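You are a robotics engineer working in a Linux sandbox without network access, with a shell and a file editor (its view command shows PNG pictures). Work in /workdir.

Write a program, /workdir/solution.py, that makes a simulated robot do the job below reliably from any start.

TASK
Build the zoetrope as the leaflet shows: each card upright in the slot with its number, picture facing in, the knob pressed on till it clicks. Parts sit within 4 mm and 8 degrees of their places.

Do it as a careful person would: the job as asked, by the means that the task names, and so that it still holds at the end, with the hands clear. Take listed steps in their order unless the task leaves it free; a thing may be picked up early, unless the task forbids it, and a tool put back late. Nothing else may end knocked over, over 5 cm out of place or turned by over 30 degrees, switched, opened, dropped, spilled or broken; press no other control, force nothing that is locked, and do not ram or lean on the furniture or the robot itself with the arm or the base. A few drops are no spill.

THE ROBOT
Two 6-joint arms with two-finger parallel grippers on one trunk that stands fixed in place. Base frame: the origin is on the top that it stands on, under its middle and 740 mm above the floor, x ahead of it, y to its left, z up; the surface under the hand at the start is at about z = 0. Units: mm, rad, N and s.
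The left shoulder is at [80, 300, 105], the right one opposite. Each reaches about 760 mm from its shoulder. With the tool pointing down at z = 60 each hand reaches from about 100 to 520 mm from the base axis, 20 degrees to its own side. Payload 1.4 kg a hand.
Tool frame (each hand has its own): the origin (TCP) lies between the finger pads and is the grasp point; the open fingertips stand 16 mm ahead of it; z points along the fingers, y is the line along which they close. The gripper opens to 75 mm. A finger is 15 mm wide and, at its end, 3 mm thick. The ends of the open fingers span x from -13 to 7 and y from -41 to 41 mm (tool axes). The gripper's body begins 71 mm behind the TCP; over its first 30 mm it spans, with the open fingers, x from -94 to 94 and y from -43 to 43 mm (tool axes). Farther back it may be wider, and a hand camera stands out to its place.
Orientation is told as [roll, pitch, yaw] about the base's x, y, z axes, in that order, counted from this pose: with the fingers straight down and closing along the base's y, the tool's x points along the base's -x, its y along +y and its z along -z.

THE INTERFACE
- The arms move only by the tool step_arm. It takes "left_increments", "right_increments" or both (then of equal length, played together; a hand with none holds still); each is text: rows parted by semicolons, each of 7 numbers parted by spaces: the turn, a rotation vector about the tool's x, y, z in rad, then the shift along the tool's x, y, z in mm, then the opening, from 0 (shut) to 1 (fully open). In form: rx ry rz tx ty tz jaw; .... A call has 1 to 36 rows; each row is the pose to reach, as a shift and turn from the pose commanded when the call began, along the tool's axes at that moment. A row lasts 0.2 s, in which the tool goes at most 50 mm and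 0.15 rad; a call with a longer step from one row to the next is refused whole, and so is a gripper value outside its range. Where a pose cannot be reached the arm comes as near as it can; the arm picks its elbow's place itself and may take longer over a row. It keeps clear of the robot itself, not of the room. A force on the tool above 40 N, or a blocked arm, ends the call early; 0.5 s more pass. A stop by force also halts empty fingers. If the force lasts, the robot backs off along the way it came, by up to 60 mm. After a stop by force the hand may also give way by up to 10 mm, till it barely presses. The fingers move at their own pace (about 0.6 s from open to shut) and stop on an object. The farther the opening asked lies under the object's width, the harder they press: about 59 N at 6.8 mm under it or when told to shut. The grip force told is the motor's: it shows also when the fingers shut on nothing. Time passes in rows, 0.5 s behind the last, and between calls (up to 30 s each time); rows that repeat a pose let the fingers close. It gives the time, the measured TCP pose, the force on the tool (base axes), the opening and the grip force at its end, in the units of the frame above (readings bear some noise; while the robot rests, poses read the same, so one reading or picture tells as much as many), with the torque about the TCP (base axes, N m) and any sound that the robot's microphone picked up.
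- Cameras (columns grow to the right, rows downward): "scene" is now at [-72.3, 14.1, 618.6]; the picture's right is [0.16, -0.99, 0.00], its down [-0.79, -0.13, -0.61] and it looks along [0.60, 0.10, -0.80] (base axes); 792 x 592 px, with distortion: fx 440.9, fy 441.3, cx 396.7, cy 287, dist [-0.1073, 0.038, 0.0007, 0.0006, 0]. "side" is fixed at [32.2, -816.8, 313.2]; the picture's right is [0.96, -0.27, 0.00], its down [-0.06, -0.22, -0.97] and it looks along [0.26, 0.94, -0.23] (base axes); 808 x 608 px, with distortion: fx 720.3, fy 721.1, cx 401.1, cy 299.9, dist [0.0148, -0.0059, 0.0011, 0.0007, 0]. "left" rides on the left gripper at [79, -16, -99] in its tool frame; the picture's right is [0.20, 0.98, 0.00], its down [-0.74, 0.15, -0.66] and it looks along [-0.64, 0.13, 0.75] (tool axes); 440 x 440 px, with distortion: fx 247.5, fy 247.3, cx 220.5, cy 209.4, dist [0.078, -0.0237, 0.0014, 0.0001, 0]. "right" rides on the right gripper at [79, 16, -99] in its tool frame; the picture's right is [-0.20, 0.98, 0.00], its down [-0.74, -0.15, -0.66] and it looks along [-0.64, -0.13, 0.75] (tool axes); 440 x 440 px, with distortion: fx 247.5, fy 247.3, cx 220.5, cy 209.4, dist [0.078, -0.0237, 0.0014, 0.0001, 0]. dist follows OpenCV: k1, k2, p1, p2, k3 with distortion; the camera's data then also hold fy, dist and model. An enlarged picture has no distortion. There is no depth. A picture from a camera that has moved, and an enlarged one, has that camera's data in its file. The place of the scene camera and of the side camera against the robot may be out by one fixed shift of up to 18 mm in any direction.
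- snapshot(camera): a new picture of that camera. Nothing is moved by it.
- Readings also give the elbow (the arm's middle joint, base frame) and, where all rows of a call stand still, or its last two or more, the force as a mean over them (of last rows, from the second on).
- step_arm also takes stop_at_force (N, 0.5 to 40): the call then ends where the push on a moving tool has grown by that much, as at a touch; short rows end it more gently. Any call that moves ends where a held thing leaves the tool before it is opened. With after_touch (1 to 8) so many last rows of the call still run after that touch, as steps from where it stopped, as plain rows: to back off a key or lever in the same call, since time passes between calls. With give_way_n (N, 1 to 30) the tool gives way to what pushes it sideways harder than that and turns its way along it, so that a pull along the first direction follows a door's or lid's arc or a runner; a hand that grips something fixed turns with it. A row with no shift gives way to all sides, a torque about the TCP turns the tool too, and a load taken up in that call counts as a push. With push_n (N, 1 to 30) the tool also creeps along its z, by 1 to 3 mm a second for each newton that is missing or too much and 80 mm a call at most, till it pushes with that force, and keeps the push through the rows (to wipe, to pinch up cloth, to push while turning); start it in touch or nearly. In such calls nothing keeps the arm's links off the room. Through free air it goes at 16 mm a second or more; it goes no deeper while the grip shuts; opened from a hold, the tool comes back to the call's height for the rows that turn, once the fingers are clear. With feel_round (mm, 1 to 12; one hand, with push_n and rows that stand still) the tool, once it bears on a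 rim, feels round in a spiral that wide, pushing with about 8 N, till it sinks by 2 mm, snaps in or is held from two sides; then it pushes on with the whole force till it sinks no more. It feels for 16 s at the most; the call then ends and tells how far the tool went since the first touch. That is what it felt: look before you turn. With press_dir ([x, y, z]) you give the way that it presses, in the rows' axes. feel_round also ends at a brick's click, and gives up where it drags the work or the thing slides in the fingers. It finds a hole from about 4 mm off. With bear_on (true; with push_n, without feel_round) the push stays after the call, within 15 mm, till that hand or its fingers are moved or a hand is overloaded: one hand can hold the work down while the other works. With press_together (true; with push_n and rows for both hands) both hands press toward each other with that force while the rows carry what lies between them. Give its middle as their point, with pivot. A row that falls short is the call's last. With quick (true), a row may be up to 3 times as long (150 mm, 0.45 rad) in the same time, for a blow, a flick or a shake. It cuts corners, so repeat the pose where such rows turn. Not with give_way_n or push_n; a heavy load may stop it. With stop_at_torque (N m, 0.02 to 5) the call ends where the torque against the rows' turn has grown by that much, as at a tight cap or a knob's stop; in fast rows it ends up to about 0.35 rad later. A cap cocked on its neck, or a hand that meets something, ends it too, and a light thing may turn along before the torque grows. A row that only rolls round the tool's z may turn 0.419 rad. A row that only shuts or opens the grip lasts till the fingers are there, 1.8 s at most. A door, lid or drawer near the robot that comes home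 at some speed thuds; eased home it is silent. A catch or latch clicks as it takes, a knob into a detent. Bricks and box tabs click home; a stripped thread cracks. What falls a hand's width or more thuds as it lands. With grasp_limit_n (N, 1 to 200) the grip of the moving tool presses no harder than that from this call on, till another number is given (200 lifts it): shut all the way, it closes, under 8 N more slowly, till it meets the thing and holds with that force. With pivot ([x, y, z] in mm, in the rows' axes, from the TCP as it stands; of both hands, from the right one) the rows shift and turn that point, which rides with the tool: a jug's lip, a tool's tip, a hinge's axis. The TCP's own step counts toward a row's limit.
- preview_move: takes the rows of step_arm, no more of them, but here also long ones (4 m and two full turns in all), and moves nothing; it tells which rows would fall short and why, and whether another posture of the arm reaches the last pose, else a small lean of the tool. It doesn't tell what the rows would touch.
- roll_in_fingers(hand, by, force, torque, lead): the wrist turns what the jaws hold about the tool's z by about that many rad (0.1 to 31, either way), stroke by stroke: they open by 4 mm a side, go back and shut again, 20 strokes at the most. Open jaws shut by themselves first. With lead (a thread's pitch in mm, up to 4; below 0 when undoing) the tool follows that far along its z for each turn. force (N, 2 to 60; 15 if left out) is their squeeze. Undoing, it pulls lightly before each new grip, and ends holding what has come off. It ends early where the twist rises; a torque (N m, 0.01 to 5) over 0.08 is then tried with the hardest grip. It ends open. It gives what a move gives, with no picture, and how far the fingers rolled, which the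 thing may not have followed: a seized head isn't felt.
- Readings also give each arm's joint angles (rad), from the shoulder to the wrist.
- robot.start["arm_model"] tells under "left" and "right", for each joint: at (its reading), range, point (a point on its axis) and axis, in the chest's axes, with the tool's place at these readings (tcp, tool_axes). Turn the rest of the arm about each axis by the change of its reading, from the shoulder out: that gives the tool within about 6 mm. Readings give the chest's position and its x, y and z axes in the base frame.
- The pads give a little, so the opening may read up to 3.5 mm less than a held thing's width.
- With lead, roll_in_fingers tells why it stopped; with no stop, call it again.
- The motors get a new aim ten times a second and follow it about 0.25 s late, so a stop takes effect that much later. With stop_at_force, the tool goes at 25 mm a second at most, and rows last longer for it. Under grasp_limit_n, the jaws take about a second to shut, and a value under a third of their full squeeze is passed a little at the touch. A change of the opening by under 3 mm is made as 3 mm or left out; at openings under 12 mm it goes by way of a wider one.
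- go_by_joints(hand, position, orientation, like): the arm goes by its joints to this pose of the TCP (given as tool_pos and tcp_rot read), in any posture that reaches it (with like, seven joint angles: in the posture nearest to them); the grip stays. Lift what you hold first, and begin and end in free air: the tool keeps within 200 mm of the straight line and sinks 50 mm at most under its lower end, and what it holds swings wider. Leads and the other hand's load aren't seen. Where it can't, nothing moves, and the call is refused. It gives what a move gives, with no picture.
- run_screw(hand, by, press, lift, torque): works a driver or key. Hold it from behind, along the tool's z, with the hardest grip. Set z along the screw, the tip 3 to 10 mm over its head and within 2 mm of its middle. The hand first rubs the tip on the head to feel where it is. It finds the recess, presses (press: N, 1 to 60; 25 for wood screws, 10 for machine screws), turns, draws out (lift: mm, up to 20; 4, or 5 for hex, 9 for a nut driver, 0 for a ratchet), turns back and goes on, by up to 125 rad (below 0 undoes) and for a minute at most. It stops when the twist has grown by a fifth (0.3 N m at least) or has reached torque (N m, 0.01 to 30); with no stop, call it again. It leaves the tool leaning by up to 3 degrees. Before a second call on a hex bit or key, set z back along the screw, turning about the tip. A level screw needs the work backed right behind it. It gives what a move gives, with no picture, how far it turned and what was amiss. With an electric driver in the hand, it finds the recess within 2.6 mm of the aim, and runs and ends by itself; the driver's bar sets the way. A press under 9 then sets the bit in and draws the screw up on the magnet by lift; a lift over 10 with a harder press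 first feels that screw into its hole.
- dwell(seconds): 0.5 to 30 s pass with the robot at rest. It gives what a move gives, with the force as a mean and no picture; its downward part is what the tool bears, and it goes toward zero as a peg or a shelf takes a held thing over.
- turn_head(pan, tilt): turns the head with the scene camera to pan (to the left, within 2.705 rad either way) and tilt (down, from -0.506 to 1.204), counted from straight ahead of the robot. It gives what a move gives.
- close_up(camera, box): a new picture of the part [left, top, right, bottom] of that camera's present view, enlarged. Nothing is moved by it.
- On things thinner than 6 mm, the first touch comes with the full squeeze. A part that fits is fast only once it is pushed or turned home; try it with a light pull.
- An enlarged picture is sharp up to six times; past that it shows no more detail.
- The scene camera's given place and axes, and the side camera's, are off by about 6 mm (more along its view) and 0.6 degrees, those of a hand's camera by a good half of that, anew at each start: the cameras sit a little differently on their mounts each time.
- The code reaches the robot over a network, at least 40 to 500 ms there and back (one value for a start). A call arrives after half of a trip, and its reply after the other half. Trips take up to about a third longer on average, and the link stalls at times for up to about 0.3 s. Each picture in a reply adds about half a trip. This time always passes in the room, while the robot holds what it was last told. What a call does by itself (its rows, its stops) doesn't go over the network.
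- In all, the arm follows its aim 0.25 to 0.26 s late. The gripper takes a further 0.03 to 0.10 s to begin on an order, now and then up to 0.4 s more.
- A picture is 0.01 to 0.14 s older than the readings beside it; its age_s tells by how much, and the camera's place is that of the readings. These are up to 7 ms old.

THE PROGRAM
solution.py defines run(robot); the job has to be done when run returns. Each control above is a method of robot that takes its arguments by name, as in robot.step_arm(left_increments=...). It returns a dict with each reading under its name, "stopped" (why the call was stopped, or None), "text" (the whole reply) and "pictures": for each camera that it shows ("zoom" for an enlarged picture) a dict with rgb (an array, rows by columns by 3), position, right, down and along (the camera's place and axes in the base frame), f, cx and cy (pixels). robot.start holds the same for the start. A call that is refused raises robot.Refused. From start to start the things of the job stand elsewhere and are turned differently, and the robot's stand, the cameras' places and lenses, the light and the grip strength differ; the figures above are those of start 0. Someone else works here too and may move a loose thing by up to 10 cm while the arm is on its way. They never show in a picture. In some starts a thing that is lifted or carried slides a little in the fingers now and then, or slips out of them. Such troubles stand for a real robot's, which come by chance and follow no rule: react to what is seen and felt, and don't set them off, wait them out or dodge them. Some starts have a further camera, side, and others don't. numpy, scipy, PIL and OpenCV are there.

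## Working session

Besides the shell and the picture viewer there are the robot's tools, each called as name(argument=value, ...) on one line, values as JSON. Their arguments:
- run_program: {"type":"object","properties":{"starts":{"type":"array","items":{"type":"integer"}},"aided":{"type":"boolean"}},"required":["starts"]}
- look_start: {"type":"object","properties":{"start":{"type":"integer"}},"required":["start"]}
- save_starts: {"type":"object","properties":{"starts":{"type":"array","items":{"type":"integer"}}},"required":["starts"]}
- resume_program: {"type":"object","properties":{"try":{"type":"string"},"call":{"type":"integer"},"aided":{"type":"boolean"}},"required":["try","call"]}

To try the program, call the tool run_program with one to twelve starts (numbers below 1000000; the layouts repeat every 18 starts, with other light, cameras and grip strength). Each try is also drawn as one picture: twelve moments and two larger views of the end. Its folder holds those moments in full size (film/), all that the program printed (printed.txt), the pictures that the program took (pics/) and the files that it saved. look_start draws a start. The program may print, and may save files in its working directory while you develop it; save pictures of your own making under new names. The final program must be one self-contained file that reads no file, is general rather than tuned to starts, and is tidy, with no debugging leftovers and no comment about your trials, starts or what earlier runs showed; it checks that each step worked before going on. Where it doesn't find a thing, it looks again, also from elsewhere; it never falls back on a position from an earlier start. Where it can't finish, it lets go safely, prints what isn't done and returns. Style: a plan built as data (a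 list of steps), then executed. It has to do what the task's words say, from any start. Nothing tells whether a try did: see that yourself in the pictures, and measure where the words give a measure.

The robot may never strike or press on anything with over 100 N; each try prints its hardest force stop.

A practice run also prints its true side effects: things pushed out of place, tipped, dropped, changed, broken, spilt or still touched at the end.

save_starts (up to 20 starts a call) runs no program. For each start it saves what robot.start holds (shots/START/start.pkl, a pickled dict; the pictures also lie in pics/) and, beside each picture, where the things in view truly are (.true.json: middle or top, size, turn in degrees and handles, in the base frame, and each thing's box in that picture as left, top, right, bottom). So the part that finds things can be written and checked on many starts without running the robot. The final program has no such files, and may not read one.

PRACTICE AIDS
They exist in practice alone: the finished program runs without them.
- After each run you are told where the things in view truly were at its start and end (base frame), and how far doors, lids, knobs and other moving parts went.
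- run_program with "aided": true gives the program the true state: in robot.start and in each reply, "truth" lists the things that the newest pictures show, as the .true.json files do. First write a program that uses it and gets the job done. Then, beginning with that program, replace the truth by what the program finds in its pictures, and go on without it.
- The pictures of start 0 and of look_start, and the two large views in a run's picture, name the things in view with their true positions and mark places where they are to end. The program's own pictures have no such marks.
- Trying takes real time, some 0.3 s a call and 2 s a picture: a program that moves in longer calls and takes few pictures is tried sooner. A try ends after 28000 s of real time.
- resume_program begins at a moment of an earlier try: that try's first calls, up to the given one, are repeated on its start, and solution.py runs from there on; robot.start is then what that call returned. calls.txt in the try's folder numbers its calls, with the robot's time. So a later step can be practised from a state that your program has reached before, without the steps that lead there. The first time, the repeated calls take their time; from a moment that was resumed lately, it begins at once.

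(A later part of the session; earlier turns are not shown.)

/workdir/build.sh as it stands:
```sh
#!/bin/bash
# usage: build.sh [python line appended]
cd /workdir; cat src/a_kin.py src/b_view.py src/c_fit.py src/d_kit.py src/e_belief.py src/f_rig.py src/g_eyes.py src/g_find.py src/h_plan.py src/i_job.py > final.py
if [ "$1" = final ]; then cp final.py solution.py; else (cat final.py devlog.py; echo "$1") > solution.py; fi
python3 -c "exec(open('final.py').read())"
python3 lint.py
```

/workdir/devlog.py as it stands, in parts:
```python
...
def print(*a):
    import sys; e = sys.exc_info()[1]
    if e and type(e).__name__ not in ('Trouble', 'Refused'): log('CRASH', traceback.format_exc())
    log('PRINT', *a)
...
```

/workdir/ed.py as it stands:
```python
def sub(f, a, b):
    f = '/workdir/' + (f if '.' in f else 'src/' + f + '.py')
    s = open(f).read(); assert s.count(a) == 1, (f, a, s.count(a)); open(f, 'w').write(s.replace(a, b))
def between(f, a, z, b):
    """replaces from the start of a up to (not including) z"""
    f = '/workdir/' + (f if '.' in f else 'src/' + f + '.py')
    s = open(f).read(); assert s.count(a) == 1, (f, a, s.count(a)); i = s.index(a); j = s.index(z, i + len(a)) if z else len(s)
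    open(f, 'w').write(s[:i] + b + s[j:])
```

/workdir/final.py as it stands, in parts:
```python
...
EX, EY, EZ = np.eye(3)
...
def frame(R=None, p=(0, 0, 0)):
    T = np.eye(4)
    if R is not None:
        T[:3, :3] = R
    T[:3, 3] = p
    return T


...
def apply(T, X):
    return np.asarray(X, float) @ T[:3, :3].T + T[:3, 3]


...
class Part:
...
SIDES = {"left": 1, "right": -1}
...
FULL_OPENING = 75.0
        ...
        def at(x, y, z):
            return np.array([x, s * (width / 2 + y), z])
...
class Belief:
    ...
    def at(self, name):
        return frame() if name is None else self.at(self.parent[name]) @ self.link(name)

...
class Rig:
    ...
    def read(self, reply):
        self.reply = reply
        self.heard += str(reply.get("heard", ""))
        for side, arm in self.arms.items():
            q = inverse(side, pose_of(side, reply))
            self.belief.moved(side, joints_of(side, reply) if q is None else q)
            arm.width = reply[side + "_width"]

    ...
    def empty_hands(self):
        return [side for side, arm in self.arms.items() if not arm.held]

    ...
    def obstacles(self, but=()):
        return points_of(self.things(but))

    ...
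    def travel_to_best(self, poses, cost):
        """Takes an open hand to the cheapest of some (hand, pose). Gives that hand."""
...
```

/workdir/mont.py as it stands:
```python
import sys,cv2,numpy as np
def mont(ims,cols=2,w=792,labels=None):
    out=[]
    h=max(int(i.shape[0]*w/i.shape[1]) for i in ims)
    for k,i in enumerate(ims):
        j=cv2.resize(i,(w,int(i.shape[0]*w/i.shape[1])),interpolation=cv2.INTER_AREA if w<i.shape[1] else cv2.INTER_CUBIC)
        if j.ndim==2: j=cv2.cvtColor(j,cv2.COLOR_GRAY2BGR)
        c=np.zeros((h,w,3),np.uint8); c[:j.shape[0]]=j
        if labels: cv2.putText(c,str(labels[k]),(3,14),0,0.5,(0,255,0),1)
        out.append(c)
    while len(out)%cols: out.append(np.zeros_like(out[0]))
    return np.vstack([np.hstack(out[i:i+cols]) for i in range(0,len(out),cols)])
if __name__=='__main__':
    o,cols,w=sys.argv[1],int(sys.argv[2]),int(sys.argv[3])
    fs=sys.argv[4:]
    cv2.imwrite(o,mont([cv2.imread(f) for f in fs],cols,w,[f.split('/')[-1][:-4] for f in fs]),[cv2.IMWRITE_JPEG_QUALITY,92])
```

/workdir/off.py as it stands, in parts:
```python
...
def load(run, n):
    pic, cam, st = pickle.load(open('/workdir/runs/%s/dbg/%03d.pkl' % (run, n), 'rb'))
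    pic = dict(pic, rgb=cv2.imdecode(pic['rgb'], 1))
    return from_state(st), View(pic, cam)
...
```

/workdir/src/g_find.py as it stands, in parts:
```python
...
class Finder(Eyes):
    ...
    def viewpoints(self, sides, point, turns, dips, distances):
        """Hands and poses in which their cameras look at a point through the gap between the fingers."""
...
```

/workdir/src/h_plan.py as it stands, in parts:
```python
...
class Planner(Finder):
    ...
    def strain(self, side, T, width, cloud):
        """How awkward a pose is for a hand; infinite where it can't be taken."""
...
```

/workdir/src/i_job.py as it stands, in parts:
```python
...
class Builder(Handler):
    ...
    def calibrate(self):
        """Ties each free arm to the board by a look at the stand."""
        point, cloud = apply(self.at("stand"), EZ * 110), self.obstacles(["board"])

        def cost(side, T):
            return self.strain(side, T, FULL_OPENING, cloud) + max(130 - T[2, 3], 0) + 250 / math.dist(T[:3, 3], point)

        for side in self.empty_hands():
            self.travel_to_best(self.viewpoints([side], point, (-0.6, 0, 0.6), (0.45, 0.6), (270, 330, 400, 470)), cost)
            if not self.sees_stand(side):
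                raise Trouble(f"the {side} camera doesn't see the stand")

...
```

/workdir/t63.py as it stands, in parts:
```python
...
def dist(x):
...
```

```bash
cd /workdir && python3 - <<'E'
from ed import sub
sub('src/i_job.py', '''        """Ties each free arm to the board by a look at the stand."""
        point, cloud = apply(self.at("stand"), EZ * 110), self.obstacles(["board"])

        def cost(side, T):
            return self.strain(side, T, FULL_OPENING, cloud) + max(130 - T[2, 3], 0) + 250 / math.dist(T[:3, 3], point)

        for side in self.empty_hands():
            self.travel_to_best(self.viewpoints([side], point, (-0.6, 0, 0.6), (0.45, 0.6), (270, 330, 400, 470)), cost)
''', '''        """Ties each free arm to the board by a look at the stand, a steep one if the wrist allows."""
        point, cloud = apply(self.at("stand"), EZ * 110), self.obstacles(["board"])

        def cost(side, T):
            low, near, flat = max(130 - T[2, 3], 0), 250 / math.dist(T[:3, 3], point), 8 * (T[2, 2] > -0.92)
            return self.strain(side, T, FULL_OPENING, cloud) + low + near + flat

        for side in self.empty_hands():
            self.travel_to_best(self.viewpoints([side], point, (-0.6, 0, 0.6), (0.3, 0.45, 0.6), (270, 330, 400, 470)), cost)
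''')
E
./build.sh "" && cat > t_cal.py <<'E'
exec(open('/workdir/off.py').read())
s = load('044_start80020', 100)[0]
B0 = s.belief.place['board'].copy()
for dx, dy in product((-70, 0, 40), (40, 0, -100, -200, -300, -400, -440)):
    s.belief.place['board'] = frame(None, (dx, dy, 0)) @ B0
    point, cloud = apply(s.at("stand"), EZ * 110), s.obstacles(["board"])
    out = []
    for side in SIDES:
        for dips in ((0.45, 0.6), (0.3,)):
            out.append(sum(s.strain(side, T, FULL_OPENING, cloud) < 5 for _, T in s.viewpoints([side], point, (-0.6, 0, 0.6), dips, (270, 330, 400, 470))))
    print(point, out)
E
python3 t_cal.py; sed -n 300,325p src/h_plan.py; sed -n 250,266p src/g_find.py
```

```text
unused: [] lines 2713 longest 152
[295.2 276.  119.7] [np.int64(1), np.int64(2), 0, np.int64(6)]
[295.2 236.  119.7] [np.int64(2), np.int64(3), np.int64(3), np.int64(7)]
[295.2 136.  119.7] [np.int64(3), np.int64(4), np.int64(6), np.int64(8)]
[295.2  36.  119.7] [np.int64(8), np.int64(6), np.int64(7), np.int64(6)]
[295.2 -64.  119.7] [np.int64(7), np.int64(7), np.int64(5), np.int64(6)]
[ 295.2 -164.   119.7] [np.int64(6), np.int64(9), np.int64(3), np.int64(3)]
[ 295.2 -204.   119.7] [np.int64(3), np.int64(9), np.int64(2), np.int64(3)]
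[365.2 276.  119.7] [np.int64(5), np.int64(5), 0, np.int64(5)]
[365.2 236.  119.7] [np.int64(5), np.int64(5), 0, np.int64(6)]
[365.2 136.  119.7] [np.int64(7), np.int64(6), np.int64(4), np.int64(9)]
[365.2  36.  119.7] [np.int64(8), np.int64(7), np.int64(8), np.int64(9)]
[365.2 -64.  119.7] [np.int64(7), np.int64(9), np.int64(8), np.int64(7)]
[ 365.2 -164.   119.7] [np.int64(3), np.int64(10), np.int64(5), np.int64(6)]
[ 365.2 -204.   119.7] [np.int64(3), np.int64(10), np.int64(4), np.int64(5)]
[405.2 276.  119.7] [np.int64(7), np.int64(6), 0, np.int64(3)]
[405.2 236.  119.7] [np.int64(8), np.int64(6), 0, np.int64(6)]
[405.2 136.  119.7] [np.int64(9), np.int64(7), np.int64(3), np.int64(10)]
[405.2  36.  119.7] [np.int64(7), np.int64(9), np.int64(6), np.int64(10)]
[405.2 -64.  119.7] [np.int64(6), np.int64(10), np.int64(7), np.int64(7)]
[ 405.2 -164.   119.7] [np.int64(3), np.int64(10), np.int64(6), np.int64(7)]
[ 405.2 -204.   119.7] [np.int64(2), np.int64(6), np.int64(6), np.int64(6)]
        """Puts a hand where its camera sees a point from beside the other hand, and is clear of its `busy` poses."""
        worker = other(side)
        postures = [q for q in (self.belief.joints_for(worker, T) for T in busy) if q is not None]
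        postures += [(a + b) / 2 for a, b in zip(postures, postures[1:])]
        arm = points_of(body for q in (None, *postures) for body in self.arm_bodies(worker, q))
        cloud, mount = self.obstacles(["board"]), self.belief.place[side + " camera"]
        own_view = bearing(point - apply(busy[-1], self.belief.place[worker + " camera"][:3, 3]))

        def cost(T):
            strain, sight = self.strain(side, T, FULL_OPENING, cloud), point - apply(T, mount[:3, 3])
            if strain == math.inf or not 0.95 < unit(sight) @ (T @ mount)[:3, 2]:
                return math.inf
            apart = gap(self.arm_bodies(side, self.belief.joints_for(side, T))[:4], arm, 100)
            angle = abs(wrap(bearing(sight) - own_view, math.pi))
            return strain / 2 + (100 / max(apart, 1)) ** 2 + 2 * (angle - 1.15) ** 2 + norm(sight) / 200 - 2 * unit(sight)[2]

        best = min((T for _, T in self.viewpoints([side], point, (-0.6, -0.3, 0, 0.3, 0.6), (0.35, 0.55), (290, 350, 420))), key=cost)
        if cost(best) > 14:
            self.park(side)
        elif cost(self.at(side)) > cost(best) + 0.8 or math.dist(self.at(side + " camera")[:3, 3], point) < 260:
            self.travel(side, best, FULL_OPENING)
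        raise Trouble(f"the {name} is nowhere to be seen")

    def go_to_see(self, name):
        """Takes an empty hand to where its camera has a good view of a part. Gives that hand."""
        shape, pose, things = PARTS[name].shape, self.at(name), self.things((name, "board"))
        point, cloud = apply(pose, shape.middle), self.obstacles(["board"])

        def cost(side, T):
            eye = apply(T, self.belief.place[side + " camera"][:3, 3])
            hidden = [solid.hides(apply(inv(F) @ pose, shape.cloud), apply(inv(F), eye), 1.0) for F, body in things for solid in body.solids]
            facing = abs(unit(eye - point) @ pose[:3, 0]) if name in CARDS else 0.0
            return self.strain(side, T, FULL_OPENING, cloud) + 8 * np.any(hidden, 0).mean() - 6 * min(facing, 0.6) + math.dist(eye, point) / 100

        poses = self.viewpoints(self.empty_hands(), point, np.linspace(-1.8, 1.8, 7), (0.5, 0.7, 1.0, 1.3), (250, 310, 380))
        return self.travel_to_best(poses, cost)

    def examine_closely(self, name):
```

```bash
cd /workdir && grep -n "go_to_see\|examine_closely" src/*.py; sed -n 120,300p src/g_find.py; cat > t_see.py <<'E'
exec(open('/workdir/off.py').read())
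s = load('044_start80020', 100)[0]
cloud = s.obstacles(["board"])
for x in (100, 160, 250, 350, 450, 520, 580):
    row = []
    for y in (750, 650, 550, 450, 300, 150, 0, -150, -300, -450, -550):
        point = np.array([x, y, 15.0])
        row.append('%2d/%2d' % tuple(sum(s.strain(sd, T, FULL_OPENING, cloud) < 8 for sd, T in s.viewpoints(SIDES, point, np.linspace(-1.8, 1.8, 7), d, (250, 310, 380))) for d in ((0.5, 0.7, 1.0, 1.3), (0.3,))))
    print(x, *row)
E
python3 t_see.py
```

```text
src/g_find.py:246:                    best = self.examine_closely(name)
src/g_find.py:252:    def go_to_see(self, name):
src/g_find.py:266:    def examine_closely(self, name):
src/g_find.py:268:        side = self.go_to_see(name)
src/g_find.py:275:        find, self.belief.shape[name] = self.examine_closely(name), PARTS[name].shape
src/i_job.py:604:                self.go_to_see(name)
    def charts(self, near):
        """Charts from ever other places: a hand that is near, the head, the head with the arms aside, the hands, the head turned."""
        for side in self.empty_hands():
            if math.dist(self.at(side)[:3, 3], near) < 200 and self.last_seen:
                yield self.chart(side)
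        yield self.chart("scene")
        for side in SIDES:
            self.park(side)
        self.face(bearing(near))
        view, _, free = chart = self.chart("scene")
        yield chart
        X, vantages = TABLE[::8, ::8], list(self.vantages())
        uv = view.pixels(apply(inv(self.at("scene camera")), X))
        wanted = nearness(X, near) ** 2 * (1 - 0.85 * view.shows(uv) * sample(free, uv))
        for _ in range(7 if vantages else 0):
            side, T, seen = max(vantages, key=lambda vantage: (vantage[2] * wanted).sum())
            wanted *= 1 - 0.95 * seen
            with suppress(Trouble):
                self.travel(side, T, FULL_OPENING)
                yield self.chart(side)
        for side in SIDES:
            self.park(side)
            self.face(0.7 * SIDES[side])
            yield self.chart("scene")

    def expected(self, name):
        """Where to begin looking for a thing."""
        if "board" not in self.belief.shape:
            return EX * 350
        return self.last_seen.get(name, apply(self.at("board"), (0, -250, 0) if name in CARDS else (-100, 150, 0)))

    def spots(self, chart, name, count):
        """The place where a thing was last seen, and those where a chart shows patches of its colour and size, best first."""
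        (view, tones, free), part = chart, PARTS[name]
        like = likeness(tones, part.colour)
        if name == "washer":
            like *= np.clip(cv2.morphologyEx(tones[..., 0] - tones[..., 2], cv2.MORPH_TOPHAT, np.ones((19, 19))) / 0.2, 0, 1)
        if name in CARDS and name in self.last_seen:
            like = np.maximum(like, likeness(tones, BLACKISH))
        eye = self.at(view.camera + " camera")
        X = TABLE + EZ * (self.floor(TABLE[0, 0]) + 18)
        uv = view.pixels(apply(inv(eye), X))
        like = sample((like * free).astype(np.float32), uv) * view.shows(uv)
        inner, outer = (2 * round(width / CELL / 2) + 1 for width in (part.patch, part.patch + 50))
        within = cv2.blur(like, (inner, inner))
        about = (cv2.blur(like, (outer, outer)) * outer ** 2 - within * inner ** 2) / (outer ** 2 - inner ** 2)
        worth = cv2.GaussianBlur(within - 1.3 * about, (0, 0), inner / 6)
        worth *= 0.5 + 0.5 * nearness(X, self.expected(name))
        last = np.append(self.expected(name)[:2], X[0, 0, 2])[None]
        places = list(last[view.shows(view.pixels(apply(inv(eye), last))) & (name in self.last_seen)])
        while len(places) < count and worth.max() > 0.04:
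            row, column = np.unravel_index(worth.argmax(), worth.shape)
            places.append(X[row, column])
            cv2.circle(worth, (int(column), int(row)), inner // 2 + 8, 0, -1)
        return places

    def ground(self, point, margin=0.0):
        """The height of what a fallen part would lie on."""
        if self.belief.parent.get("disc") == "stand" and math.dist(point[:2], self.at("disc")[:2, 3]) < 74 + margin:
            return self.at("disc")[2, 3] + DISC_TOP
        return self.floor(point, margin)

    def lay(self, name, R, spot, eye):
        """The pose of a part that lies in a given attitude on the line of sight through a spot."""
        X = (PARTS[name].shape.cloud - mark_of(name)) @ R.T
        low = X[:, 2].min()
        for level in (self.ground(spot, 1000), self.floor(spot, 1000), self.floor(spot, -1000)):
            spot = eye + (spot - eye) * (level - low - eye[2]) / (spot - eye)[2]
            if self.ground(spot + X[X[:, 2] < low + 1].mean(0)) >= level:
                break
        return frame(R, spot - R @ mark_of(name))

    def examine(self, camera, spot, *names):
        """Tries to find a thing (or one of some cards) at a spot in an enlarged view."""
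        name, belief, eye = names[0], self.belief, self.at(camera + " camera")
        part, fallen, shape = PARTS[name], name in self.last_seen, ANY_CARD if name in CARDS else PARTS[name].shape
        view = self.picture(camera, apply(self.lay(name, np.eye(3), spot, eye[:3, 3]), shape.cloud), 35 + 25 * fallen)
        best, visible = Find(view=view), self.visibility(camera, name, shape)
        for group, turn in attitudes(name, fallen):
            if best.score > 0.8 and len(group) > 1:
                break
            poses = [self.lay(name, R, spot, eye[:3, 3]) for R in group]
            belief.put("candidate", camera + " camera", inv(eye) @ poses[0])
            doubt = doubt_of(turn, (4 + part.patch / 12 + 6 * (name in CARDS and fallen),) * 2 + (3 if len(group) < 4 else 6,))
            found, label, fit = self.match(view, "candidate", shape, [inv(poses[0]) @ T for T in poses], doubt)[0], name, 1.0
            for _ in range(2 if shape.pattern else 0):
                if found:
                    angle, fit = pattern_turn(view, found.M, shape.pattern, visible)
                    belief.put("candidate", camera + " camera", found.M @ spun(angle))
                    found = self.match(view, "candidate", shape, slack=doubt_of(turn, 2))[0]
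            if found and name in CARDS:
                label, found.M = read_card(view, found.M)
            score = min(found.merit, found.closure) if found and fit > 0.5 and found.count > 40 else 0.0
            if label in names and score > best.score + 0.05:
                best = Find(score, label, eye @ found.M, view)
            elif label is None and fallen and score > max(0.75, 3 * best.score) and found.count > 85:
                best = Find(score / 3, name, eye @ found.M, view, unread=True)
        return best

    def settle(self, find):
        """Enters a thing that was found into the belief."""
        name, T, view = find.name, find.pose, find.view
        shape, R, eye = PARTS[name].shape, T[:3, :3], self.at(view.camera + " camera")[:3, 3]
        askew = np.cross(R @ np.round(R[2] ** 5), EZ)
        level = np.abs(R[2]).max() > math.cos(0.06)
        laid = self.lay(name, rot(askew) @ R if level else R, apply(T, mark_of(name)), eye)
        middle = apply(laid, shape.middle)
        propped = name in self.last_seen and view.camera != "scene" and T[2, 3] > laid[2, 3] + 4
        sure = level and name != "washer" and not propped and self.ground(middle, 12) == self.floor(middle, -12)
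        lean, A = 0.01 + 0.02 * (name in CARDS) if level else 2 / shape.radius, adjoint(frame(laid[:3, :3].T))
        doubt = A @ doubt_of((lean, lean, 0.05), (5, 5, 0.3 if sure else 5)) @ A.T
        self.belief.put(name, "board", inv(self.at("board")) @ (T if propped else laid), doubt, shape)
        self.sight(view, name)
        if middle[2] > self.ground(middle) > self.floor(middle):
            self.belief.attach(name, "disc")

    def search(self, name, charts):
        for chart in charts:
            best = Find()
            for spot in self.spots(chart, name, 5):
                best = max(best, self.examine(chart[0].camera, spot, name), key=lambda find: find.score)
                if best.score > (0.45 if name in ("disc", *CARDS) else 0.72):
                    return best
            if best.unread:
                self.settle(best)
                with suppress(Trouble):
                    best = self.examine_closely(name)
                self.belief.shape.pop(name, None)
            if best.score > 0.55:
                return best
        raise Trouble(f"the {name} is nowhere to be seen")

    def go_to_see(self, name):
        """Takes an empty hand to where its camera has a good view of a part. Gives that hand."""
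        shape, pose, things = PARTS[name].shape, self.at(name), self.things((name, "board"))
        point, cloud = apply(pose, shape.middle), self.obstacles(["board"])

        def cost(side, T):
            eye = apply(T, self.belief.place[side + " camera"][:3, 3])
            hidden = [solid.hides(apply(inv(F) @ pose, shape.cloud), apply(inv(F), eye), 1.0) for F, body in things for solid in body.solids]
            facing = abs(unit(eye - point) @ pose[:3, 0]) if name in CARDS else 0.0
            return self.strain(side, T, FULL_OPENING, cloud) + 8 * np.any(hidden, 0).mean() - 6 * min(facing, 0.6) + math.dist(eye, point) / 100

        poses = self.viewpoints(self.empty_hands(), point, np.linspace(-1.8, 1.8, 7), (0.5, 0.7, 1.0, 1.3), (250, 310, 380))
        return self.travel_to_best(poses, cost)

    def examine_closely(self, name):
        """Looks afresh, and from close by, at the place where a part is thought to be."""
        side = self.go_to_see(name)
        del self.belief.shape[name]
        self.take_bearings(side)
        return self.examine(side, apply(self.at(name), PARTS[name].shape.middle), name)

    def look_closer(self, name):
        """Makes sure of how a fallen part lies. False if it isn't there after all."""
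        find, self.belief.shape[name] = self.examine_closely(name), PARTS[name].shape
        if self.sight(find.view, name, max(0.6, find.score - 0.08)):
            return True
        if find.score > 0.5:
            self.settle(find)
            self.look("scene", name)
        return find.score > 0.5

    def find(self, name, *first):
        """Looks for a loose part afresh, in the charts given and then from elsewhere."""
        charts, sure = chain(first, self.charts(self.expected(name))), False
        while not sure:
            self.belief.shape.pop(name, None)
            find = self.search(name, charts)
            self.settle(find)
            plain = name not in self.last_seen or bool(PARTS[name].shape.pattern)
            sure = plain or find.score > 0.75
            if not (plain or sure and tilt(self.at(name)) < 0.2):
                with suppress(Trouble):
                    sure |= self.look_closer(name)
        self.last_seen.pop(name, None)
        self.face(bearing(self.at("stand")[:3, 3]))

    def find_board(self):
        find, belief = self.search("stand", self.charts(self.expected("stand"))), self.belief
        T, view = find.pose, find.view
100 29/12 41/10 34/ 3 12/ 0  4/ 2 28/ 6 41/11 25/ 6  4/ 2 11/ 0 33/ 4
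160 26/11 41/ 9 36/ 6 20/ 0  3/ 4 36/ 5 56/ 9 33/ 6  3/ 4 18/ 0 34/ 6
250 21/10 38/11 40/ 8 33/ 5 24/ 6 51/ 9 71/12 49/ 9 24/ 6 31/ 4 39/10
350 11/ 9 28/11 38/13 42/ 8 32/14 43/14 61/15 50/16 38/14 39/10 38/11
450  8/ 8 15/12 26/10 35/12 33/12 37/13 39/15 39/17 37/13 33/13 25/13
520  3/ 8  9/ 9 16/11 21/10 24/ 9 22/13 20/13 24/15 25/14 21/13 14/11
580  1/ 6  4/ 7  8/ 7 11/ 8 14/ 9 11/ 8 13/10 10/12 16/13 11/10  9/ 9
```

run_program(starts=[80020])

```text
start 80020: the program ran to its end; ended at 1147 s after 695 calls; force stops 0; side effects: none; picture: runs/045_start80020/film.png
truly, at the start (base frame, mm): slotted disc middle [216.0, 593.0, 27.0], turned -53.0 degrees; spacer sleeve middle [493.0, 554.0, 26.0], turned -36.0 degrees; picture card middle [260.0, 95.0, 41.0], turned -90.0 degrees; picture card middle [260.0, 23.0, 41.0], turned -90.0 degrees; picture card middle [260.0, -49.0, 41.0], turned -90.0 degrees; picture card middle [260.0, -121.0, 41.0], turned -90.0 degrees; picture card middle [355.0, 95.0, 41.0], turned -90.0 degrees; picture card middle [355.0, 23.0, 41.0], turned -90.0 degrees; picture card middle [355.0, -49.0, 41.0], turned -90.0 degrees; picture card middle [355.0, -121.0, 41.0], turned -90.0 degrees; picture card middle [450.0, 95.0, 41.0], turned -90.0 degrees; picture card middle [450.0, 23.0, 41.0], turned -90.0 degrees; picture card middle [450.0, -49.0, 41.0], turned -90.0 degrees; picture card middle [450.0, -121.0, 41.0], turned -90.0 degrees; top ring middle [435.0, 420.0, 22.0], turned -90.0 degrees; thrust washer middle [250.0, 340.0, 21.0], turned -90.0 degrees
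truly, at the end (base frame, mm): slotted disc middle [360.0, 230.0, 65.0], turned -179.0 degrees; spacer sleeve middle [360.0, 230.0, 98.0], turned -126.0 degrees; picture card middle [358.0, 298.0, 83.0], turned 1.0 degrees; picture card middle [327.0, 171.0, 83.0], turned 151.0 degrees; picture card middle [426.0, 232.0, 83.0], turned -89.0 degrees; picture card middle [292.0, 229.0, 83.0], turned 91.0 degrees; picture card middle [395.0, 172.0, 83.0], turned -149.0 degrees; picture card middle [300.0, 263.0, 83.0], turned 61.0 degrees; picture card middle [418.0, 266.0, 83.0], turned -59.0 degrees; picture card middle [361.0, 164.0, 83.0], turned -179.0 degrees; picture card middle [419.0, 198.0, 83.0], turned -119.0 degrees; picture card middle [302.0, 195.0, 83.0], turned 121.0 degrees; picture card middle [392.0, 290.0, 83.0], turned -29.0 degrees; picture card middle [325.0, 288.0, 83.0], turned 31.0 degrees; top ring middle [360.0, 230.0, 120.0], turned -59.0 degrees; thrust washer middle [360.0, 230.0, 136.0], turned -132.0 degrees
```

```bash
cd /workdir && cat runs/045_start80020/printed.txt; cat endpics.py; cp -r src bak/src_045
```

```text
import sys,glob,json,cv2,numpy as np,os
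from mont import mont
shift={1:(0,-50),2:(0,50),7:(0,50),6:(0,-200),10:(0,200),13:(-50,-50),17:(0,-100)}
ims=[];labs=[]
for d in sorted(glob.glob('runs/%s_*'%sys.argv[1])):
    s=int(d.split('start')[1]); dx,dy=shift.get(s%18,(0,0)); P=np.array([360+dx,30+dy,148.])
    fs=sorted(glob.glob(d+'/pics/*.json'),key=lambda f:int(os.path.basename(f).split('_')[0]))[-6:]
    best=None
    for f in fs:
        j=json.load(open(f)); j=j.get('camera',j) if isinstance(j.get('camera'),dict) else j
        v=P-np.array(j['position']); z=v@j['along']; u=j['cx']+j['f']*(v@j['right'])/z; w=j['cy']+j['f']*(v@j['down'])/z
        im=cv2.imread(f[:-4]+'png'); sc=j['f']/z
        if not(20*sc<u<im.shape[1]-20*sc and 20*sc<w<im.shape[0]-20*sc): continue
        worth=sc*(1-abs(v[2])/np.linalg.norm(v))
        if best is None or worth>best[0]: best=(worth,im,u,w,sc,os.path.basename(f))
    _,im,u,w,sc,n=best; r=int(34*sc)
    ims.append(cv2.getRectSubPix(im,(2*r,2*r),(float(u),float(w)))); labs.append('%d %s'%(s,n[:4]))
cv2.imwrite('v/m.png',mont(ims,4,320,labs))
```

View /workdir/runs/045_start80020/film.png

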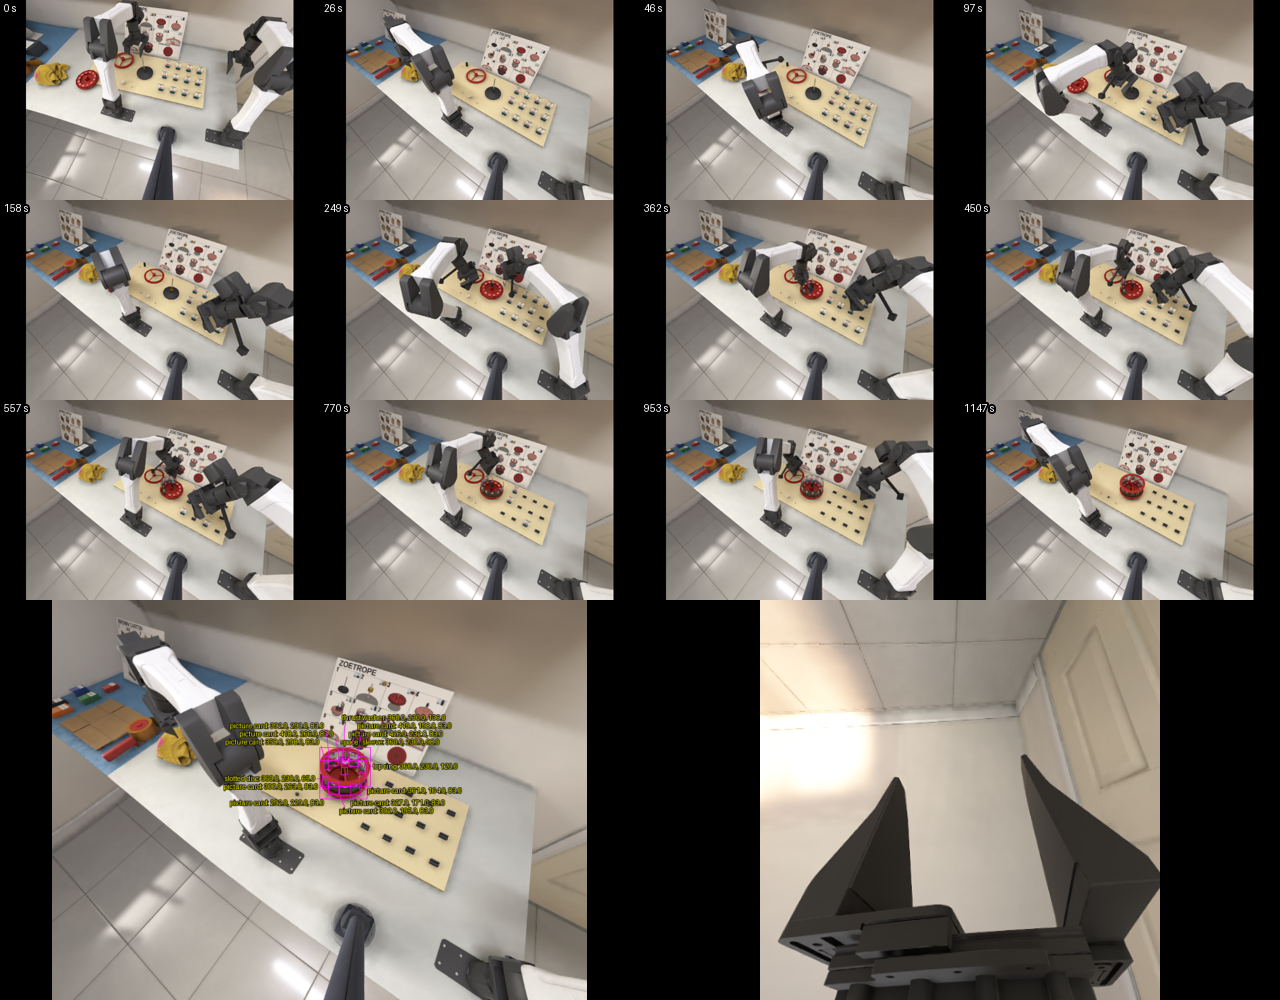

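```bash
cd /workdir && ./build.sh final && cp solution.py bak/solution_046.py && cmp solution.py final.py; tail -5 solution.py; ls STOP 2>/dev/null; df -h . | tail -1
```

```text
unused: [] lines 2713 longest 152
            carry_out(builder, LET_GO)
            if not step.made_up_later:
                print("Not done: " + "; ".join(step.aim for step in PLAN[k:]))
                break
    carry_out(builder, WITHDRAW)
/dev/vda        252G   39G   43G  48% /
```

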